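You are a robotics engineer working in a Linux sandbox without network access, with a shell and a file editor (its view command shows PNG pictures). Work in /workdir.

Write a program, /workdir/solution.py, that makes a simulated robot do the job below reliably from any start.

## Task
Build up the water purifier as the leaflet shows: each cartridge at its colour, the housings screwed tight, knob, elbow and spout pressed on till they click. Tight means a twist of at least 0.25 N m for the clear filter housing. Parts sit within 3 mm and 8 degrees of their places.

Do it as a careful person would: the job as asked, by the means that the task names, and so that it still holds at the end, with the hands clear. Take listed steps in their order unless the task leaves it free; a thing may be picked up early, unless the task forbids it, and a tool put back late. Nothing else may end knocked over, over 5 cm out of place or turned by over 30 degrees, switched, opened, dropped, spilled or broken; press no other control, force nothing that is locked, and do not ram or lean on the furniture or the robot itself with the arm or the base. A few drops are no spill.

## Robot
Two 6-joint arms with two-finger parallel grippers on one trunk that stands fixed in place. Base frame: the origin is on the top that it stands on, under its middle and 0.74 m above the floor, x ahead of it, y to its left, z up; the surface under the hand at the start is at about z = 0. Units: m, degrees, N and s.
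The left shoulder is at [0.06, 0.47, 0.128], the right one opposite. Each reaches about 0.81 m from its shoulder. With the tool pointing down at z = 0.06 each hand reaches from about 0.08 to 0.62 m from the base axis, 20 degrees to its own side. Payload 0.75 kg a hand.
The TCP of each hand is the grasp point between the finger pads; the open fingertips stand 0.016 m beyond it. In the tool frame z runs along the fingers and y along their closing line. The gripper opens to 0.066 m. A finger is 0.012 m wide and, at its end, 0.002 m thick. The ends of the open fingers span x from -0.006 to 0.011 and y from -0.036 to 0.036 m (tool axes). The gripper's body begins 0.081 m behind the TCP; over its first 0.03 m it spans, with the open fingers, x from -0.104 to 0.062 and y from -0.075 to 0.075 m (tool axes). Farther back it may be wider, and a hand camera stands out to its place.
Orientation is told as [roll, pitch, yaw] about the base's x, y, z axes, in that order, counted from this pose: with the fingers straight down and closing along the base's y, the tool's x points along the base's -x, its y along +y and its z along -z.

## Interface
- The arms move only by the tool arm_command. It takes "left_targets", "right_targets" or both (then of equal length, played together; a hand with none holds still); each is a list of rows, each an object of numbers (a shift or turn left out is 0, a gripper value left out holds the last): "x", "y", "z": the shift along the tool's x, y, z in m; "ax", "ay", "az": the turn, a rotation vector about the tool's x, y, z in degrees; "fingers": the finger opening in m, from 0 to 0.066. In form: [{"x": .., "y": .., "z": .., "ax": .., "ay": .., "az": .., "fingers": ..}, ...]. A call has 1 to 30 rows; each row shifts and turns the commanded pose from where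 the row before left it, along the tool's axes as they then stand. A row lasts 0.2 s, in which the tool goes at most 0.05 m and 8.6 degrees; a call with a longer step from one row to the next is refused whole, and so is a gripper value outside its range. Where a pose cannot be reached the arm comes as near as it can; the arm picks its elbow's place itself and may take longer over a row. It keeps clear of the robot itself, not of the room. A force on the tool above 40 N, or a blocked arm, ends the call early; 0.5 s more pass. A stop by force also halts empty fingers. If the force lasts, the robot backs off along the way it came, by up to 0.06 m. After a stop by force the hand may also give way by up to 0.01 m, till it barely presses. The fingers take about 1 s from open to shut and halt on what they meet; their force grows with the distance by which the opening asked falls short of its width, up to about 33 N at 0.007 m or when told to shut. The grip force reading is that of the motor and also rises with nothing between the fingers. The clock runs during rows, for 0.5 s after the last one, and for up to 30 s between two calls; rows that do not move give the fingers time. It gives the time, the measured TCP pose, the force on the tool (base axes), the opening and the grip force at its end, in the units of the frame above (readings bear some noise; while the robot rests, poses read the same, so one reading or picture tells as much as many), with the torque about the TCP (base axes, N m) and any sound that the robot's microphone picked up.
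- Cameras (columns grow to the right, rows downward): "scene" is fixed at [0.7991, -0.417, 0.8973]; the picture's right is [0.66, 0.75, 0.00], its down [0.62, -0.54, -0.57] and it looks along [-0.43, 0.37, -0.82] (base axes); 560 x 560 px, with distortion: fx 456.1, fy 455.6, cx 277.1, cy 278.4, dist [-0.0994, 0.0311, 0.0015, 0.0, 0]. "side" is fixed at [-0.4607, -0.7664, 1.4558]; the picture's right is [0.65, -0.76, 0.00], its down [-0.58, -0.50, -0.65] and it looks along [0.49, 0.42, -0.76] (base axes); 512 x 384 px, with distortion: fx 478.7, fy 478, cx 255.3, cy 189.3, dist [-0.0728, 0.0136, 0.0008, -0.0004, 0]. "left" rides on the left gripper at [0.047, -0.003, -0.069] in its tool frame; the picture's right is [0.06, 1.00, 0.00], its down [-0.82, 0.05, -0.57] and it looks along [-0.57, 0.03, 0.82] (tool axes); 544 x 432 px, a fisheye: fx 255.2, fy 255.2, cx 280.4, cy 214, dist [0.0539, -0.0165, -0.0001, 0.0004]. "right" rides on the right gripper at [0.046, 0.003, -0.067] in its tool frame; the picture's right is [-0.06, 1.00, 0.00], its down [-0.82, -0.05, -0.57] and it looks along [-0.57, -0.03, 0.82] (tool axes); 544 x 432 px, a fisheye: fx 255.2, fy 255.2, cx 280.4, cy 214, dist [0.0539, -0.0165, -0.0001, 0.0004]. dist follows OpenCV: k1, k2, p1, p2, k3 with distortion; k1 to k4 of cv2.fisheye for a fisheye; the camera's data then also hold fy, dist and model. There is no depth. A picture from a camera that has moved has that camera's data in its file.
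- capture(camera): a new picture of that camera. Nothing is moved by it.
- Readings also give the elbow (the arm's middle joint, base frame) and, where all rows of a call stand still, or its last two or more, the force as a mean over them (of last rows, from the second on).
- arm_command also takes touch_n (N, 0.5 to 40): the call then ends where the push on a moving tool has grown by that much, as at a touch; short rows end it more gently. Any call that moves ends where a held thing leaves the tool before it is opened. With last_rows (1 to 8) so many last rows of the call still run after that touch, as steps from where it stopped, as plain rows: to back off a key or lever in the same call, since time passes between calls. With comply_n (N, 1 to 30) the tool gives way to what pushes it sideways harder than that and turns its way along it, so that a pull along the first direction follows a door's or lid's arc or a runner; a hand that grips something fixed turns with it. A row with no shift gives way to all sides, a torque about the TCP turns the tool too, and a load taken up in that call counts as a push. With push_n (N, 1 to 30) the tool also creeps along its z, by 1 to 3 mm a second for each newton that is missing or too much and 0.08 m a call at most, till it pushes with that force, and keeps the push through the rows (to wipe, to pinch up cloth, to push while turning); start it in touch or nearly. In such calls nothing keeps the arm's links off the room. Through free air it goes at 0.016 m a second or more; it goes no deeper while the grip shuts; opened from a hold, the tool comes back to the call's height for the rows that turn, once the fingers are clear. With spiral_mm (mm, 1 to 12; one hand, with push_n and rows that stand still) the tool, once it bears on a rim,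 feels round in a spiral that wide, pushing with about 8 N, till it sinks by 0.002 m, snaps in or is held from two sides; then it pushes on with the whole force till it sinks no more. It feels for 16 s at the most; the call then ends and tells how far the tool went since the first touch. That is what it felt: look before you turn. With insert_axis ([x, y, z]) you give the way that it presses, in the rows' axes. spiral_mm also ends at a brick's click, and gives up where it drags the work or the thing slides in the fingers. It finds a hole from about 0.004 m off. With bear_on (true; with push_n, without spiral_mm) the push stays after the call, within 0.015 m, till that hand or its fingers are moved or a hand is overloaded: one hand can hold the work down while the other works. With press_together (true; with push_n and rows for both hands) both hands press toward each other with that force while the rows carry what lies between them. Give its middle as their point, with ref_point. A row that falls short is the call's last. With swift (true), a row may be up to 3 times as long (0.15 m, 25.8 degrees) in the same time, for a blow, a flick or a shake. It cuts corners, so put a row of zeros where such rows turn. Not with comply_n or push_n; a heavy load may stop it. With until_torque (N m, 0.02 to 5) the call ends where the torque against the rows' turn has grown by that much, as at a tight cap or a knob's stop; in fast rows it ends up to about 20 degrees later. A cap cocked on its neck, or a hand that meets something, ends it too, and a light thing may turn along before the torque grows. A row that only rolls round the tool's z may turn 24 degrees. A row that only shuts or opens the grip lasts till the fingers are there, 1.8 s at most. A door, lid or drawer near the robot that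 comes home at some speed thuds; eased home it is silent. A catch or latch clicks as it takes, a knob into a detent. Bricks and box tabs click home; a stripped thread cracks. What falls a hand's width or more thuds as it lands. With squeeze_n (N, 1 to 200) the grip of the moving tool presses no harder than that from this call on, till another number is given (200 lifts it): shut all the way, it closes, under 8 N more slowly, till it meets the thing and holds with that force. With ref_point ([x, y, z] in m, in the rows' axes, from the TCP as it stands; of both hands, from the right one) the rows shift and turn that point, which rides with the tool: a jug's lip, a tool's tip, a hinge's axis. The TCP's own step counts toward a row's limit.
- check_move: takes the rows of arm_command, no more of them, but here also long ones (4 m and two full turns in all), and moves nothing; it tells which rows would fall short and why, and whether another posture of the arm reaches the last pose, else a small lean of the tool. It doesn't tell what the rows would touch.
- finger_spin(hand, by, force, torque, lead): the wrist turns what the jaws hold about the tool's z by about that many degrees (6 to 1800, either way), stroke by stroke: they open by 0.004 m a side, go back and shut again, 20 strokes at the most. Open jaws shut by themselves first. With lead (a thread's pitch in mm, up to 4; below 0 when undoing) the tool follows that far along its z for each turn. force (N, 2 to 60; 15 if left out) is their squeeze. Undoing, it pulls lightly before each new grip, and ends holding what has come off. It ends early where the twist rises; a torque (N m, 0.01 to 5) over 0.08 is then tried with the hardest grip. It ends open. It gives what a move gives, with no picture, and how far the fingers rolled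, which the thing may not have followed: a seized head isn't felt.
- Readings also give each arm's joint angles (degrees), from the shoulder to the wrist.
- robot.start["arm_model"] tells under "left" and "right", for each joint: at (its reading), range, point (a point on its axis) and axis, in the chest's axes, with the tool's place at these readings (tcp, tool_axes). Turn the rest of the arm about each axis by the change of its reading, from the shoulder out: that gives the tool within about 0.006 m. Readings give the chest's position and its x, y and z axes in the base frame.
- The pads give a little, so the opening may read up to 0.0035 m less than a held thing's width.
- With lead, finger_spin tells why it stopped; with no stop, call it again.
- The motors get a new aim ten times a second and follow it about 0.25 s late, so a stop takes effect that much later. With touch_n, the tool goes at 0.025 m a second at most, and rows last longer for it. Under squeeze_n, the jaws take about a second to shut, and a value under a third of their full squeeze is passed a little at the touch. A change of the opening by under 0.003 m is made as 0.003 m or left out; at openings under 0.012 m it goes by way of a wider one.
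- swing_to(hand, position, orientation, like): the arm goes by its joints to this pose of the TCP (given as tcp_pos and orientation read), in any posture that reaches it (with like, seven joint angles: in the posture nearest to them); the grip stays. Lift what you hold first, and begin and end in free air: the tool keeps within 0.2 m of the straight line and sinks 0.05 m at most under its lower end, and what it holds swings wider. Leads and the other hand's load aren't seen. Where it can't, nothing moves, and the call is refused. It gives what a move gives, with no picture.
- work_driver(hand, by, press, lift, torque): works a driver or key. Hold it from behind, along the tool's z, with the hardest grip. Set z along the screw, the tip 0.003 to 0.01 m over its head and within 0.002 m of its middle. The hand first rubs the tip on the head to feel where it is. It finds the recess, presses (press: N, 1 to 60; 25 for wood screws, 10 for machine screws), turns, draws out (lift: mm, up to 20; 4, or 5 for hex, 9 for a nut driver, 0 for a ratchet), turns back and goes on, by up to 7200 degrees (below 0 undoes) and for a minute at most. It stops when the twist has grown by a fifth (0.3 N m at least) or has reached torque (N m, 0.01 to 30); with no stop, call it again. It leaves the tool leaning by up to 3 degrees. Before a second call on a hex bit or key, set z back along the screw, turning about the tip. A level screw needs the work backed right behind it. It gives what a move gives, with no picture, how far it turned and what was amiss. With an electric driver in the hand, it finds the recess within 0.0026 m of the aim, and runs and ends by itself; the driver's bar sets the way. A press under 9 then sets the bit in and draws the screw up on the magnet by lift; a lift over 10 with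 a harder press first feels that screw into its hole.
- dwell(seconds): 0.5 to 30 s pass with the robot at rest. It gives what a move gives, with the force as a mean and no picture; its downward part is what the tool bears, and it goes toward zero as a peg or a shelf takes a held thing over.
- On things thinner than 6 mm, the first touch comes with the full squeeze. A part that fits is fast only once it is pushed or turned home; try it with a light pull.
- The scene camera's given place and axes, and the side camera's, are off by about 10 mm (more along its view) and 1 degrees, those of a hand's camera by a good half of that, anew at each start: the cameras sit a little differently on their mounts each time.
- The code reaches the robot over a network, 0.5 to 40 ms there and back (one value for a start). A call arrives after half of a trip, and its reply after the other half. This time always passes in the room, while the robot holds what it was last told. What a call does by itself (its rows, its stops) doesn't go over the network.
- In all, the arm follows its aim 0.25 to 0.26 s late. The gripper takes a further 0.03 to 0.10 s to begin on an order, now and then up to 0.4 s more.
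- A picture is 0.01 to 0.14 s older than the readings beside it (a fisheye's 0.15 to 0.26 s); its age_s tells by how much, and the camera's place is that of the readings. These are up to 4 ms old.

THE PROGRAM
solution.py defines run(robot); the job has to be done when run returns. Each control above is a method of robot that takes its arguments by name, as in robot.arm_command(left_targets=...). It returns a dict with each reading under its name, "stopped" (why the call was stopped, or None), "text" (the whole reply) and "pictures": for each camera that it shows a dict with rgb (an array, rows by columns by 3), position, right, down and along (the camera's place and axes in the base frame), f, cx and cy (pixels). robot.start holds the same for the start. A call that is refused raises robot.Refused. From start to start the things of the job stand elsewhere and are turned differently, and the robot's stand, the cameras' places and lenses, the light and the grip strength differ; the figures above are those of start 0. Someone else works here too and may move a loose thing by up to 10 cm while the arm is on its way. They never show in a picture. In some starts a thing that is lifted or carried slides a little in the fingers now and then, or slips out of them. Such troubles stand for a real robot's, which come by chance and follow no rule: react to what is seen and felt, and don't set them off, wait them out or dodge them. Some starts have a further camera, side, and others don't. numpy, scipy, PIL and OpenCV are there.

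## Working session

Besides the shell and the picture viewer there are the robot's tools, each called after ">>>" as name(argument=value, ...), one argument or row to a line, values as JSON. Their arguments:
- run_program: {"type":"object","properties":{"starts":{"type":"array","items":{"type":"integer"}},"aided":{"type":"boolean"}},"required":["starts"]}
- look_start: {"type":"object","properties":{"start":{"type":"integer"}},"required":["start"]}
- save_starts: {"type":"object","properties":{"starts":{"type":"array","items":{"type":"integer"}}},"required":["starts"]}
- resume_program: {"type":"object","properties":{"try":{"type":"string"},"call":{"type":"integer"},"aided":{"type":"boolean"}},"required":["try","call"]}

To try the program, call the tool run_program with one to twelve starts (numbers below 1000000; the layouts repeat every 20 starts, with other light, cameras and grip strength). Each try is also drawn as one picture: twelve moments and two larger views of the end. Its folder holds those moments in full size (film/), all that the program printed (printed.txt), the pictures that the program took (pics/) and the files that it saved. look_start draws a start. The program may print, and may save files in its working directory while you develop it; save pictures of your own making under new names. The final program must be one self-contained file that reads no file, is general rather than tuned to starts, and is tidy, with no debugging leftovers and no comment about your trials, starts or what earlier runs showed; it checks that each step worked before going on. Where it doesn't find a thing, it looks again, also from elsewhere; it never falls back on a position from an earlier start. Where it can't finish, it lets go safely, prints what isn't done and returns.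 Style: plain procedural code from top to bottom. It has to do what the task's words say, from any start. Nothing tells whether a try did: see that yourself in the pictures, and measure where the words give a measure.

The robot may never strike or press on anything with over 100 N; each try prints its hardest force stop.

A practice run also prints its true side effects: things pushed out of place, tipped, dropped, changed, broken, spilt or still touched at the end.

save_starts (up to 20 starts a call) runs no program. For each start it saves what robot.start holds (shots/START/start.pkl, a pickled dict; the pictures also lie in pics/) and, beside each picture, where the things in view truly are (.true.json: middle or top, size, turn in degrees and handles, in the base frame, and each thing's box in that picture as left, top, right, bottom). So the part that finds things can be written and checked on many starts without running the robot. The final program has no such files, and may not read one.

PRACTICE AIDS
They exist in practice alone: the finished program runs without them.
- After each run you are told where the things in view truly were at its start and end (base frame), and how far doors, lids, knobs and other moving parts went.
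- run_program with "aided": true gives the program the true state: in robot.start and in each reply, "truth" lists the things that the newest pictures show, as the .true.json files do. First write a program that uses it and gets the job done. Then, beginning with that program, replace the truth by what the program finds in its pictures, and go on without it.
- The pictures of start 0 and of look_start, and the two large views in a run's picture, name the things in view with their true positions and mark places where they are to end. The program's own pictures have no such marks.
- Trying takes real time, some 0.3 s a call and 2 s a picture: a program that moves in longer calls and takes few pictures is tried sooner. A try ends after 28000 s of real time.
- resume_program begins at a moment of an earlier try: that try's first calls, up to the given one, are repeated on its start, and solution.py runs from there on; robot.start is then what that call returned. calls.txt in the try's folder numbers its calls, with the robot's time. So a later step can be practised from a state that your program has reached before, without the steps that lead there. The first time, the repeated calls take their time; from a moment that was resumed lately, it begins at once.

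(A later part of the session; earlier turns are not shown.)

```bash
cd /workdir && cat src/b_shapes.py src/f_plan.py
```

```text
# ---------------------------------------------------------------- shapes
# Every thing is a list of cylinders (start, end, radius, tint) in its own frame, z up as it is fitted.

def upright(low, high, radius, tint, x=0.0, y=0.0):
    return (x, y, low), (x, y, high), radius, tint


def tube(points, radius, tint):
    return [(tuple(a), tuple(b), radius, tint) for a, b in zip(points, points[1:])]


def circle(radius, count, first=0, last=360):
    angles = np.radians(np.linspace(first, last, count))
    return radius * np.stack([np.cos(angles), np.sin(angles), 0 * angles], 1)


SLAB = np.array([0.135, 0.066, 0.030])     # half length, half width and height of the purifier's base
BOSSES = [(-0.088, 0.028), (0.0, 0.028), (0.088, 0.028)]
BOSS_TOP, CARTRIDGE_TOP = 0.0435, 0.1295
INLET, STEM, OUTLET = (-0.112, -0.044), (0.0, -0.044), (0.112, -0.044)
PORT_TOP, PLUG_SEAT = 0.043, 0.030

RING_RADIUS, RING_WALL = 0.026, 0.0022
NECK = [(0, 0.0315), (0, 0.1042), (0.0029, 0.1149), (0.0107, 0.1226), (0.0213, 0.1255), (0.0372, 0.1255), (0.045, 0.1223),
        (0.0482, 0.1145), (0.0482, 0.099)]
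CARTRIDGES = ("white", "black", "orange")
ROUND = ("ring", "stopper", "housing", "knob", *CARTRIDGES)

SHAPES = {
    "base": [upright(SLAB[2], BOSS_TOP, 0.0233, "blue", *at) for at in BOSSES]
    + [upright(BOSS_TOP, 0.058, 0.006, None, *at) for at in BOSSES]
    + [upright(SLAB[2], PORT_TOP, 0.0095, None, *at) for at in (INLET, OUTLET)]
    + [upright(SLAB[2], PORT_TOP + 0.0002, 0.006, "hole", *at) for at in (INLET, OUTLET)]
    + [upright(SLAB[2], 0.046, 0.0035, None, *STEM)],
    "ring": tube(circle(RING_RADIUS * 1.0086, 25), RING_WALL, "red"),
    "stopper": [upright(0, 0.008, 0.0065, "blue"), upright(0.008, 0.016, 0.016, "blue"), upright(0.016, 0.018, 0.014, "blue")],
    "housing": [upright(0, 0.0155, 0.028, "blue"), upright(0.0155, 0.1085, 0.027, "clear"), upright(0.1085, 0.112, 0.025, "clear"),
                upright(0.112, 0.114, 0.021, "clear")],
    "knob": [upright(0, 0.017, 0.014, "black"), upright(0.017, 0.019, 0.012, "black")],
    "elbow": [upright(0, 0.0133, 0.0048, "blue"), upright(0.0133, 0.035, 0.0089, "blue"), upright(0.035, 0.036, 0.008, "blue"),
              ((0, 0, 0.0273), (0, -0.024, 0.0273), 0.0063, "blue"), ((0, -0.024, 0.0273), (0, -0.027, 0.0273), 0.0058, None)],
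    "spout": [upright(0, 0.0143, 0.005, "collar"), upright(0.0143, 0.0305, 0.0089, "collar"), upright(0.031, 0.0315, 0.008, "steel")]
    + tube([(0, -y, z) for y, z in NECK], 0.0047, "steel"),
    "holder": [upright(0, 0.014, 0.011, "white"), upright(0.001, 0.0142, 0.0055, "hole")],
}
for colour in CARTRIDGES:
    SHAPES[colour] = [upright(0, 0.085, 0.0191, colour), upright(-0.0002, 0.0852, 0.0063, "hole")]

# The parts by which these things show best from above while they stand.
TELLTALES = {"housing": [upright(0.06, 0.114, 0.0265, "clear")],
             "spout": [upright(0, 0.013, 0.012, "black"), upright(0.027, 0.031, 0.008, "collar"),
                       upright(0.026, 0.092, 0.0045, "dim"), ((0, -0.008, 0.128), (0, -0.041, 0.128), 0.003, "steel")],
             "holder": SHAPES["holder"][1:]}

# How things rest when they are loose: their turn from upright, their origin's height, the bearings to try, how likely it is.
STANDING, ON_SIDE, ON_HEAD = np.eye(3), about_y(90), about_y(180)
POSTURES = {
    "ring": [(STANDING, 0.0095, 1, 1), (STANDING, 0.002, 1, 1), (STANDING, 0.03, 1, 0.7), (STANDING, 0.042, 1, 0.7)],
    "stopper": [(STANDING, 0, 1, 1), (about_y(37), 0.004, 8, 0.9), (ON_SIDE, 0.016, 8, 0.7), (ON_HEAD, 0.018, 1, 0.4)],
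    "housing": [(STANDING, 0, 1, 1), (ON_SIDE, 0.028, 24, 0.7), (ON_HEAD, 0.114, 1, 0.7)],
    "knob": [(STANDING, 0, 1, 1), (ON_SIDE, 0.014, 8, 0.7)],
    "elbow": [(STANDING, 0, 12, 1), (ON_SIDE @ about_z(6), 0.009, 12, 1), (ON_SIDE.T @ about_z(-6), 0.009, 12, 1)],
    "spout": [(spin([2.5, 0, 0]), 0.007, 24, 1), (ON_SIDE, 0.007, 36, 0.5), (ON_SIDE.T, 0.007, 36, 0.5)],
    "holder": [(STANDING, 0, 1, 1)],
    **{colour: [(STANDING, 0, 1, 1), (ON_SIDE, 0.019, 24, 0.7)] for colour in CARTRIDGES},
}
RESTING = {"ring": POSTURES["ring"][1:2], "stopper": [*POSTURES["stopper"][::2], (about_y(99), 0.0184, 8, 0.7)],
           "elbow": POSTURES["elbow"][1:], "spout": POSTURES["spout"][1:],
           **{kind: POSTURES[kind][:2] for kind in ("housing", "knob", *CARTRIDGES)}}
LEAST_SHARE = {"housing": 0.45, "stopper": 0.5, "knob": 0.72}    # of its outline that a thing must show, if not the usual 0.6


def shape_of(kind):
    """The base's shape includes what has been fitted to it."""
    return SHAPES[kind] + world["fitted"] if kind == "base" else SHAPES[kind]


def middle_of(kind):
    ends = np.reshape([c[:2] for c in SHAPES[kind]], (-1, 3))
    return (ends.min(0) + ends.max(0)) / 2


def solids(shape, pose):
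    """The cylinders of a shape at a pose, as arrays."""
    start, end = carry(pose, [c[0] for c in shape]), carry(pose, [c[1] for c in shape])
    return {"start": start, "axis": unit(end - start), "length": length(end - start),
            "radius": np.array([c[2] for c in shape]), "tint": np.array([str(c[3]) for c in shape], object)}


def joined(groups):
    return {key: np.concatenate([group[key] for group in groups]) for key in groups[0]}


def ray_hits(origin, rays, group):
    """For each ray and cylinder the distance at which the ray enters it, or infinity."""
    away = origin - group["start"]
    height, slope = np.sum(away * group["axis"], 1), rays @ group["axis"].T
    a = np.maximum(1 - slope ** 2, 1e-9)
    b = rays @ away.T - height * slope
    square = b * b - a * (np.sum(away ** 2, 1) - height ** 2 - group["radius"] ** 2)
    root, slope = np.sqrt(np.maximum(square, 0)), np.where(np.abs(slope) < 1e-9, 1e-9, slope)
    first, second = -height / slope, (group["length"] - height) / slope
    enter = np.maximum((-b - root) / a, np.minimum(first, second))
    leave = np.minimum((-b + root) / a, np.maximum(first, second))
    return np.where((square > 0) & (enter < leave) & (leave > 0), enter, np.inf)


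def distances(points, group):
    """For each point and cylinder how far the point is outside it; below zero it is inside."""
    height = points @ group["axis"].T - np.sum(group["start"] * group["axis"], 1)
    square = np.sum(points ** 2, 1)[:, None] - 2 * points @ group["start"].T + np.sum(group["start"] ** 2, 1) - height ** 2
    beside, beyond = np.sqrt(np.maximum(square, 0)) - group["radius"], np.maximum(-height, height - group["length"])
    return np.minimum(np.maximum(beside, beyond), 0) + np.hypot(np.maximum(beside, 0), np.maximum(beyond, 0))


# ---------------------------------------------------------------- planning grasps

def fan(point, width, angles, closing=(0, 0, 0), depth=0.006, cost=0.0, rolls=(0, 180)):
    """Grasps of a point with the fingers slanted by these angles about their closing line; a low camera is preferred."""
    slants = [spin(closing) @ about_y(-angle) @ about_z(roll) @ FINGERS_DOWN for angle in angles for roll in rolls]
    return [{"pose": frame(point - axes @ (0.003, 0, depth), axes), "point": np.array(point, float), "width": width,
             "cost": cost + 0.5 * max(0, axes[2, 0])} for axes in slants]


ALONG_X, ALONG_Z = (0, 0, 90), (90, 0, 0)    # turns that bring the closing line from a thing's y to its other axes
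SIDEWAYS = (-135, -120, -105, -90, -75, -60, -45, 45, 60, 75, 90, 105, 120, 135)
GRASPS = {
    "ring": fan((0, -RING_RADIUS, 0), 0.0044, (-20, 0, 20), depth=0.012) + fan((0, -RING_RADIUS, 0), 0.0044, (0,), depth=0.0145, cost=1),
    "stopper": fan((0, 0, 0.0135), 0.032, range(0, 181, 15), depth=0.008)
    + fan((0, 0, 0.012), 0.032, range(30, 151, 15), depth=0.0135, cost=1.5),
    "housing": fan((0, 0, 0.082), 0.056, range(0, 76, 15)) + fan((0, 0, 0.06), 0.056, range(45, 151, 15), cost=0.2),
    "knob": fan((0, 0, 0.015), 0.028, range(0, 136, 15)) + fan((0, 0, 0.015), 0.028, (0, 15), depth=0.012, cost=1),
    "elbow": fan((0, 0, 0.027), 0.018, range(-120, 121, 15), ALONG_X)
    + fan((0, -0.021, 0.027), 0.0126, SIDEWAYS, ALONG_Z, depth=0.011, cost=1)
    + fan((0, 0, 0.018), 0.036, SIDEWAYS, ALONG_Z, depth=0.011, cost=0.8)
    + fan((0, 0, 0.006), 0.0096, SIDEWAYS, depth=0.011, cost=1.5)
    + fan((0, -0.012, 0.027), 0.0415, range(-120, 121, 15), depth=0.01, cost=0.3)
    + fan((0, -0.012, 0.027), 0.0415, range(-75, 76, 15), depth=0.0135, cost=0.8),
    "spout": fan((0, 0, 0.06), 0.009, range(-60, 61, 15), ALONG_X, rolls=[180])
    + fan((0, 0, 0.06), 0.009, range(-60, 61, 15), ALONG_X, cost=1.5, rolls=[0])
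    + fan((0, 0, 0.09), 0.009, range(-45, 46, 15), ALONG_X, cost=2)
    + fan((0, 0, 0.055), 0.009, range(-105, 106, 15), depth=0.012, cost=0.8),
    **{colour: fan((0, 0, 0.062), 0.038, range(0, 76, 15)) + fan((0, 0, 0.048), 0.038, range(45, 106, 15), cost=0.2)
       for colour in CARTRIDGES},
}
STOP_COST = 3.0


def turns_of(pose, step=15):
    return [pose @ flat_pose(0, 0, angle) for angle in range(0, 360, step)]


def equal_poses(kind, pose):
    """A round thing is the same however it is turned about its axis."""
    if kind not in ROUND:
        return [pose]
    across = np.cross(UP, pose[:3, 2])
    level = bearing(across @ pose[:3, :3]) - 90 if length(across) > 0.15 else 0
    return turns_of(pose @ flat_pose(0, 0, level))


def posture_cost(hand, pose, lift):
    """How awkward a pose of the tool is for the arm, which must also reach above it."""
    tilt = np.degrees(np.arccos(np.clip(-pose[2, 2], -1, 1)))
    q = easy_joints(hand, pose) if tilt < 72 and abs(pose[2, 1]) < 0.45 else None
    if q is None or easy_joints(hand, shifted(pose, lift * UP)) is None:
        return np.inf
    return (tilt / 60) ** 2 + (q[3] / 110) ** 2 + (q[5] / 260) ** 2 + ramp(q[4], 30, 14) + 0.5 * ramp(q[2], 45, 27)


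def crowding_cost(pose, gap, lift, group, floor=TRAY_TOP, own=None):
    """How near the hand comes to anything on its way straight down to a pose, and what its fingers may catch on there."""
    fingers = carry(pose, finger_points(round(gap, 3)))
    points = np.concatenate([carry(pose, HAND_BODY), fingers])
    if points[:len(HAND_BODY), 2].min() < floor + 0.012 or fingers[:, 2].min() < floor - 0.002:
        return np.inf
    points = np.concatenate([points, fingers + 0.012 * UP, points + lift / 2 * UP, points + lift * UP])
    free = clearance(points, group)
    if free < 0.0005 or (own is not None and distances(points, own).min() < 0.002):
        return np.inf
    x, y, z = carry(invert(pose), np.vstack([world["clutter"], *world["bumps"]])).T
    snags = np.sum((np.abs(x - 0.004) < 0.009) & (np.abs(y) < gap / 2 + 0.006) & (z < FINGERTIP + 0.003))
    return 0.005 / (free + 0.001) + max(0, floor + 0.003 - fingers[:, 2].min()) / 0.002 + 0.07 * snags


def easiest(hand, poses, gap, lift, group, floor=TRAY_TOP, owns=None):
    """The cost and the number of the best among poses of the tool."""
    best = np.inf, 0
    for cost, number in sorted((posture_cost(hand, pose, lift), number) for number, pose in enumerate(poses)):
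        if cost + 0.2 >= best[0]:
            break
        best = min(best, (cost + crowding_cost(poses[number], gap, lift, group, floor, owns and owns[number]), number))
    return best


def opening_for(grasp):
    return min(WIDE_OPEN, grasp["width"] + (0.016 if grasp["width"] > 0.006 else 0.01))


def holds(kind, place, group):
    """Adds to a place what each grasp of each hand costs there, and the thing's pose for it."""
    table = np.full((len(HANDS), len(GRASPS[kind]), 2), np.inf)
    owns, first = [solids(SHAPES[kind], pose) for pose in place["poses"]], place["poses"][0]
    top = extent({"kind": kind, "pose": first})[1]
    for (side, hand), (number, grasp) in itertools.product(enumerate(HANDS), enumerate(GRASPS[kind])):
        if length(first[:2, 3] - SHOULDER[hand][:2]) < 0.76:
            lift = max(place["entry"], top - carry(first, grasp["point"])[2]) + 0.025
            table[side, number] = easiest(hand, [pose @ grasp["pose"] for pose in place["poses"]], opening_for(grasp),
                                          lift, group, place.get("floor", TRAY_TOP), owns)
    return {**place, "costs": table[..., 0] + [grasp["cost"] / 2 for grasp in GRASPS[kind]], "choices": table[..., 1]}


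def free_spots(group):
    """For each hand, and for both, a place on the table that is bare and far from other things."""
    sheet, spots = world["sheet"], []
    bare = cv2.erode(layer(sheet, "plain", 0.002)[0], cv2.getStructuringElement(cv2.MORPH_ELLIPSE, (37, 37)))[::5, ::5].ravel()
    floors = TRAY_TOP * (layer(sheet, "wood", 0)[0][::5, ::5].ravel() < 0.5)
    cells = np.column_stack([sheet["cells"][::5, ::5].reshape(-1, 2), np.full(len(bare), 0.02)])
    over_slab = length(np.maximum(np.abs(carry(invert(world["base"]), cells)) - SLAB, 0))
    space = np.minimum.reduce([distances(cells, group).min(1), over_slab, leaflet_distance(cells)])
    for wish in (0.36, 0.34), (0.36, -0.34), (0.4, 0):
        score = np.minimum(space, 0.1) + 0.1 * np.minimum(bare, 0.7) - 0.35 * length(cells[:, :2] - wish) - (space < 0.04)
        spots.append(np.append(cells[np.argmax(score), :2], floors[np.argmax(score)]))
    return spots


def stopping_places(kind, group):
    """Where a thing can be put down between two grasps."""
    places = []
    for spot, (axes, height, _, _) in itertools.product(free_spots(group), RESTING[kind]):
        for yaw in range(0, 360, 30 if axes[2, 2] < 0.5 else 360):
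            pose = frame(spot + height * UP, about_z(yaw) @ axes)
            pose = shifted(pose, -(pose[:3, :3] @ middle_of(kind)) * [1, 1, 0])
            places.append({"poses": equal_poses(kind, pose), "entry": 0.01, "floor": spot[2]})
    if kind in ("elbow", "spout"):
        ports = [frame([*port, PLUG_SEAT + 0.003]) for port in ((INLET, OUTLET) if kind == "elbow" else (OUTLET,))]
        places += [{"poses": [world["base"] @ pose], "entry": 0.013, "on_base": True} for port in ports for pose in turns_of(port, 30)]
    return places


def floor_of(thing):
    return float(np.clip(extent(thing)[0] + 0.001, 0, TRAY_TOP))


def rough_hold(thing):
    """Any way to get the fingers around a thing's middle, however it may then sit between them."""
    group, own, centre, options = obstacles(thing), solids_of([thing]), centre_of(thing), []
    tips, lift = np.array([0.004, 0, FINGERTIP - 0.004]), extent(thing)[1] - centre[2] + 0.025
    for hand, tilt, closing, roll in itertools.product(HANDS, range(0, 61, 15), range(0, 360, 15), (0, 180)):
        axes = about_z(closing) @ about_y(-tilt) @ about_z(roll) @ FINGERS_DOWN
        middles, bulge = own["start"] + own["axis"] * own["length"][:, None] / 2, own["axis"] @ axes[:, 1]
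        reach = np.abs(bulge) * own["length"] / 2 + np.sqrt(np.maximum(1 - bulge ** 2, 0)) * own["radius"]
        low, high = np.min((middles - centre) @ axes[:, 1] - reach), np.max((middles - centre) @ axes[:, 1] + reach)
        point = centre + (low + high) / 2 * axes[:, 1]
        pose = frame(point - axes @ tips, axes)
        grasp = {"pose": invert(thing["pose"]) @ pose, "point": carry(invert(thing["pose"]), point), "width": high - low, "rough": True}
        cost = easiest(hand, [pose], opening_for(grasp), lift, group, floor_of(thing), [own])[0] + ramp(high - low, 0.04, 0.06)
        options.append({"hand": hand, "grasp": grasp, "before": thing["pose"], "after": None, "final": False, "cost": cost})
    best = min(options, key=lambda option: option["cost"])
    if not np.isfinite(best["cost"]):
        raise Trouble("no hand can take it as it lies")
    return best


def plan(thing, goal):
    """The first leg of the cheapest way to bring a thing to its goal: hand, grasp, the thing's pose before and after.

    Where there is no such way, the leg only gets the thing out of where it lies."""
    kind, group = thing["kind"], obstacles(thing)
    start = holds(kind, {"poses": equal_poses(kind, thing["pose"]), "entry": 0.015, "floor": floor_of(thing)}, group)
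    places = [holds(kind, goal, group)]
    if np.min(start["costs"] + places[0]["costs"]) > STOP_COST + 1:
        places += [holds(kind, place, group) for place in stopping_places(kind, group)]
    costs = np.array([place["costs"] for place in places])
    legs, to_go = np.min(costs[:, None] + costs, axis=(2, 3)), np.array([0] + [np.inf] * (len(places) - 1))
    for _ in range(2):
        to_go[1:] = STOP_COST + np.min(legs + to_go, 1)[1:]
    totals = start["costs"] + costs + to_go[:, None, None]
    if not np.isfinite(totals.min()):
        return rough_hold(thing)
    where, side, number = np.unravel_index(np.argmin(totals), totals.shape)
    before, after = (place["poses"][int(place["choices"][side, number])] for place in (start, places[where]))
    leg = {"hand": HANDS[side], "grasp": GRASPS[kind][number], "before": before, "after": after, "final": where == 0,
           "entry": places[where]["entry"], "cost": totals.min()}
    return {**leg, "seat": invert(world["base"]) @ after} if "on_base" in places[where] else leg
```

```bash
cd /workdir && cat src/e_room.py
```

```text
# ---------------------------------------------------------------- keeping clear

def box_points(*ranges):
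    grid = np.stack(np.meshgrid(*(np.linspace(low, high, int((high - low) / 0.014) + 2) for low, high in ranges)), -1).reshape(-1, 3)
    return grid[np.any((grid == grid.min(0)) | (grid == grid.max(0)), 1)]


# Points on the gripper's rail, its camera, the block opposite and the wrist.
HAND_BODY = np.concatenate([box_points((-0.035, 0.028), (-0.075, 0.075), (-0.105, -0.081)),
                            box_points((0.035, 0.062), (-0.01, 0.01), (-0.095, -0.072)),
                            box_points((-0.104, -0.06), (-0.025, 0.025), (-0.135, -0.081)),
                            *(circle(0.042, 13) + depth * UP for depth in np.arange(-0.12, -0.25, -0.02))])
FIXTURES = [upright(0, 0.8, 0.045, None)] + [upright(0, top, radius, None, *SHOULDER[hand][:2])
                                             for hand in HANDS for top, radius in ((0.025, FOOT_RADIUS), (0.15, 0.075))]
FLAT_RING = [upright(-RING_WALL, RING_WALL, RING_RADIUS + RING_WALL, None)]
RACK = [((-0.032, y, -0.005), (0.032, y, -0.005), 0.003, None) for y in (-0.009, 0.009)]
CRUISE = 0.17    # nothing on the table but the leaflet is as high


@functools.lru_cache(None)
def finger_points(gap):
    return np.array([(x, side * y, z) for z in (FINGERTIP, 0.011, 0.004, -0.006, -0.02, -0.035, -0.05, -0.065)
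                     for xs, ys in [finger_section(z, gap)] for x in np.linspace(*xs, 3) for y in ys for side in (-1, 1)])


def hand_points(hand):
    """Points on the hand and on what it holds, in the tool's frame."""
    points = [HAND_BODY, finger_points(round(finger_gap(hand), 3))]
    if hand in world["held"]:
        load = world["held"][hand]
        points += [carry(load["in_hand"], end + circle(radius, 9)) for *ends, radius, _ in SHAPES[load["kind"]] for end in ends]
    return np.concatenate(points)


def obstacles(without=None):
    groups = [solids(FIXTURES, np.eye(4)), solids(shape_of("base"), world["base"])]
    for thing in world["things"]:
        if thing is not without:
            groups.append(solids(FLAT_RING if thing["kind"] == "ring" else SHAPES[thing["kind"]], thing["pose"]))
        if thing.get("racked"):
            groups.append(solids(RACK, thing["pose"]))
    return joined(groups)


def clearance(points, group):
    """How far the points keep from the solids, the base's slab and the leaflet, up to 0.04 m."""
    near = distances(points[::11], group).min(0) < 0.06
    apart = distances(points, {key: values[near] for key, values in group.items()}).min(initial=0.04)
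    over_slab = length(np.maximum(np.abs(carry(invert(world["base"]), points)) - SLAB, 0)).min()
    return min(apart, over_slab, leaflet_distance(points).min() - 0.004)


# ---------------------------------------------------------------- travelling

def nearest_hand(point):
    return min(HANDS, key=lambda hand: length(point - SHOULDER[hand]))


def aloft(hand, q, level):
    """The joint angles after the hand has risen above the level: straight up while it can, then from the shoulder."""
    points = hand_points(hand)
    for _ in range(60):
        pose = pose_at(hand, q)
        if carry(pose, points)[:, 2].min() >= level:
            break
        higher = easy_joints(hand, shifted(pose, 0.005 * UP))
        q = higher if higher is not None and np.abs(higher - q).max() < 10 else q - [0, 1, 0, 0, 0, 0]
    return q


def way_is_free(hand, start, end, level, group):
    clouds = [carry(pose_at(hand, q), hand_points(hand)) for q in np.linspace(start, end, int(np.abs(end - start).max() / 5) + 2)]
    gaps = [clearance(cloud, group) for cloud in clouds]
    return min(cloud[:, 2].min() for cloud in clouds) > level and min(gaps) > min(0.025, 0.8 * gaps[0], 0.8 * gaps[-1])


def travel(hand, goal):
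    """Goes to a pose in free air, if it is far then over everything on the table."""
    start, end, group = joints(hand), joints_for(hand, goal), obstacles()
    if end is None:
        raise Trouble(f"the {hand} hand does not reach there")
    low = min(carry(pose, hand_points(hand))[:, 2].min() for pose in (tool(hand), goal))
    if length(tool(hand)[:3, 3] - goal[:3, 3]) < 0.15 and way_is_free(hand, start, end, low - 0.012, group):
        return swing(hand, end)
    for level, detour in itertools.product(CRUISE + np.array([0.005, 0.04, 0.08]), ([], [parking(hand)])):
        stops = [aloft(hand, start, level), *detour, aloft(hand, end, level)]
        if all(way_is_free(hand, a, b, CRUISE - 0.01, group) for a, b in zip(stops, stops[1:])):
            break
    else:
        raise Trouble(f"there is no free way for the {hand} hand")
    for before, q in zip([start, *stops], [*stops, end]):
        if np.abs(q - before).max() > 0.5:
            swing(hand, q)


def overhead(hand, turn, reach, height, tilt=0):
    """A pose over the table, so far from the shoulder and turned so far toward the other arm."""
    point = SHOULDER[hand] * [1, 1, 0] + about_z(turn if hand == "right" else -turn) @ [reach, 0, height]
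    return frame(point, leaning(hand, point, tilt))


def parking(hand):
    return joints_for(hand, overhead(hand, 15, 0.25, 0.28))


def park(hand):
    if np.abs(joints(hand) - parking(hand)).max() > 3:
        travel(hand, pose_at(hand, parking(hand)))


def give_way_to(hand):
    """Parks the other hand."""
    park(HANDS[1 - HANDS.index(hand)])


def rise(hand, height):
    start = joints(hand)
    lowest = carry(tool(hand), hand_points(hand))[:, 2].min()
    glide({hand: pose_at(hand, aloft(hand, start, lowest + height))}, 0.012)


# ---------------------------------------------------------------- looking around

# Poses for a look over the whole table, and other ones for a second look.
ROUNDS = [[(-5, 0.24, 0.28, 0), (-3, 0.38, 0.28, -5), (20, 0.41, 0.28, -5), (20, 0.30, 0.28, 0), (22, 0.23, 0.26, -22),
           (45, 0.26, 0.28, -8), (42, 0.42, 0.28, -3), (62, 0.43, 0.28, 0), (78, 0.32, 0.28, 0)],
          [(-25, 0.3, 0.25, -8), (-10, 0.45, 0.23, -12), (5, 0.22, 0.24, -22), (10, 0.34, 0.21, -8), (30, 0.44, 0.22, -10),
           (35, 0.33, 0.21, -8), (50, 0.22, 0.24, -22), (52, 0.48, 0.21, -3), (72, 0.42, 0.22, -10)]]
SEARCHES = 3    # for each part


def survey(number):
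    views = []
    for hand in HANDS:
        give_way_to(hand)
        grip(WIDE_OPEN, hand)
        for place in ROUNDS[number % len(ROUNDS)]:
            travel(hand, overhead(hand, *place))
            views.append(look(hand))
    return views


def viewpoints(hand, point, near, far, lowest):
    """Joint angles at which the camera has a free look at the point from such a distance."""
    chance, group, found = np.random.default_rng(len(world["decoys"])), obstacles(), []
    for _ in range(700):
        axes = leaning(hand, point, *chance.uniform([-35, -180, -70], [45, 180, 70]))
        sight = unit(np.array([-0.15, chance.uniform(-0.3, 0.3), 1])) * chance.uniform(near, far)
        pose = frame(point - axes @ (sight + world["mount"][hand][:3, 3]), axes)
        q = easy_joints(hand, pose)
        if q is not None and q[4] > 25 and abs(q[3]) < 70:
            points = carry(pose, hand_points(hand))
            if points[:, 2].min() > lowest and clearance(points, group) > 0.025:
                found.append(q)
    if not found:
        raise Trouble(f"the {hand} hand has no way to look there")
    return np.array(found)


def calibrate_on_base(count):
    """Each hand looks at the base from postures that differ as much as may be."""
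    world["stands"].append(world["base"])
    views = []
    for hand in HANDS:
        give_way_to(hand)
        postures = viewpoints(hand, carry(world["base"], [0, 0, 0.04]), 0.2, 0.33, CRUISE + 0.01)
        weighed, chosen = postures * [3, 2, 2, 1.5, 1.5, 0.35], [int(np.argmax(postures[:, 5]))]
        while len(chosen) < count:
            chosen.append(int(np.argmax(np.min(length(weighed[:, None] - weighed[chosen]), 1))))
        for q in sorted(postures[chosen], key=lambda q: q[5]):
            travel(hand, pose_at(hand, q))
            views.append(look(hand))
            sight_base(views[-1])
    for hand in HANDS:
        if sum(seen["view"]["hand"] == hand and seen["stand"] == len(world["stands"]) - 1 for seen in world["sightings"]) < count / 2:
            raise Trouble("the base does not show where it was seen")
    calibrate()
    return views


def close_views(point, top, others):
    """Two close looks at a point from different sides."""
    hand = nearest_hand(point)
    give_way_to(hand)
    postures, views = viewpoints(hand, point, 0.16, 0.25, max(0.1, top + 0.03)), []
    eyes = np.array([(pose_at(hand, q) @ world["mount"][hand])[:3, 3] for q in postures])
    sights = unit(eyes - point)
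    costs = 12 * length(eyes - point) + 3 * (1 - sights[:, 2]) + 3 * np.isfinite(ray_hits(point + 0.005 * UP, sights, others).min(1))
    for _ in range(2):
        best = np.argmin(costs + length((postures - joints(hand)) * [1, 1, 1, 1, 1, 0.5]) / 120)
        travel(hand, pose_at(hand, postures[best]))
        views.append(look(hand))
        costs += 4 * ramp(sights @ sights[best], 0.8, 0.95)
    return views


def label_colours(views, middle):
    """The colour of a label on the base's front, from each view that shows it."""
    points, colours = middle + np.mgrid[-0.025:0.0251:0.001, 0:1, -0.004:0.0041:0.001].reshape(3, -1).T @ world["base"][:3, :3].T, []
    for view in views:
        pixels = project(view["lens"], eye_pose(view), points[None])
        facing = angle_between(eye_pose(view)[:3, 3] - middle, -world["base"][:3, 1]) < 66
        if facing and in_sight(view, middle) and sample(view["field"], pixels).min() > 0.99:
            colours.append(np.median(sample(balanced(view), pixels)[0], 0))
    return colours


def read_labels(views):
    """The cartridges' colours in the order of the bosses, or None. A label that the views do not show is looked at."""
    colours = []
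    for middle in carry(world["base"], [(x, -SLAB[1], 0.017) for x, _ in BOSSES]):
        if len(label_colours(views, middle)) < 2:
            hand = nearest_hand(middle - 0.2 * world["base"][:3, 1])
            give_way_to(hand)
            poses = [pose_at(hand, q) for q in viewpoints(hand, middle, 0.18, 0.3, 0.1)]
            travel(hand, max(poses, key=lambda pose: unit(middle - (pose @ world["mount"][hand])[:3, 3]) @ world["base"][:3, 1]))
            views = views + [look(hand)]
        if not label_colours(views, middle):
            return None
        colours.append(np.median(label_colours(views, middle), 0))
    red, green, blue = np.transpose(colours)
    names = {np.argmax((red - blue) / (red + blue + 20)): "orange", np.argmin(red): "black", np.argmax(blue): "white"}
    return [names[number] for number in range(3)] if len(names) == 3 else None


def extent(thing):
    """The heights of a thing's lowest and highest points."""
    own = solids(SHAPES[thing["kind"]], thing["pose"])
    ends = np.stack([own["start"][:, 2], own["start"][:, 2] + own["axis"][:, 2] * own["length"]])
    bulge = own["radius"] * length(own["axis"][:, :2])
    return (ends - bulge).min(), (ends + bulge).max()


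def rack_bearing(views, pose):
    """The direction of the bars under a ring, or None if there are none."""
    cells = np.dstack([*np.mgrid[-0.015:0.0151:0.001, -0.015:0.0151:0.001], np.full((31, 31), -0.003)]) + pose[:3, 3]
    along_x, along_y = np.gradient(np.mean([sample(contrast_map(view, "green"), project(view["lens"], eye_pose(view), cells))
                                            for view in views], 0))
    stripes = np.mean((along_x + 1j * along_y) ** 2)
    return np.degrees(np.angle(stripes)) / 2 + 90 if abs(stripes) > 15 else None


def note_clutter(sheet, thing):
    """Notes what else is near a thing: empty holders, spots on the trays that are not bare and, above all, their rims."""
    cells, wood = np.dstack([sheet["cells"], np.full(sheet["cells"].shape[:2], RIM_TOP)]), layer(sheet, "wood", RIM_TOP)[1]
    weights = (wood < 0.5) * ((layer(sheet, "plain", RIM_TOP)[1] < 0.3) + 2 * (cv2.dilate(wood, np.ones((5, 5))) > 0.5))
    cells = np.repeat(cells.reshape(-1, 3), weights.ravel(), 0)
    outside = np.min([distances(cells + height * UP, solids_of([thing])).min(1) for height in (0, 0.008)], 0) > 0.004
    world["clutter"] = cells[outside & (length(cells - centre_of(thing)) < 0.08)]
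    for holder in candidates(sheet, "holder", 1, all_but(None)):
        if holder["share"] > 0.75 and holder["merit"] > 0.35 and not overlaps("holder", holder["pose"], all_but(None)):
            world["things"].append(holder)


def examine(thing):
    """Finds out from near by how a thing lies. It may have been moved since it was seen."""
    kind, others = thing["kind"], all_but(thing)
    for _ in range(3):
        centre = centre_of(thing)
        views = close_views(centre, extent(thing)[1], others)
        sheet = chart(views, area_around(centre, 0.14))
        found = [{"pose": thing["pose"], "merit": 0.6, "odds": 1}]
        for floor in {TRAY_TOP, *floors_under(centre)}:
            found += sorted(candidates(sheet, kind, 1, others, floor), key=lambda option: -option["merit"])[:4]
        spread = [0.004, 0.004, 0.004, wobble(kind), wobble(kind), 8]
        found = [{**option, **fit(kind, option["pose"], views, spread, (5, 3, 2, 2), others)} for option in found]
        best = max(found, key=lambda option: option["share"] ** 3 * (option["merit"] * option["odds"]) ** 0.3
                   * min(1, option["support"] / 40) / (1 + length(option["pivot"] - centre) / 0.3))
        best = fit_turned(kind, best["pose"], views, spread, (4, 3, 2, 2), others) if kind not in ROUND else best
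        if best["share"] < LEAST_SHARE.get(kind, 0.6):
            break
        thing.update(pose=best["pose"], share=best["share"])
        if length(best["pivot"] - centre) < 0.04:
            note_clutter(sheet, thing)
            bars = rack_bearing(views, thing["pose"]) if kind == "ring" else None
            thing["racked"] = bars is not None
            if thing["racked"]:
                thing["pose"] = thing["pose"] @ flat_pose(0, 0, bars - bearing(thing["pose"][:, 0]))
            return True
    return False


def locate(kind):
    """A loose thing of this kind, examined; one on the base comes first. Where none is known, the table is searched again.

    A thing that has often failed may be something else, so it must be found anew."""
    while True:
        known = [thing for thing in world["things"] if thing["kind"] == kind]
        if known:
            thing = max(known, key=lambda thing: (floors_under(centre_of(thing))[0], -thing.get("failures", 0), thing["merit"]))
            if (thing.get("failures", 0) < 3 or world["searches"] == SEARCHES) and examine(thing):
                return thing
            forget(thing)
            world["decoys"].append((kind, centre_of(thing)))
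        elif world["searches"] < SEARCHES:
            world["searches"] += 1
            search(survey(world["searches"]))
        else:
            raise Trouble("it is not to be found")


def forget(thing):
    world["things"] = [other for other in world["things"] if other is not thing]
```

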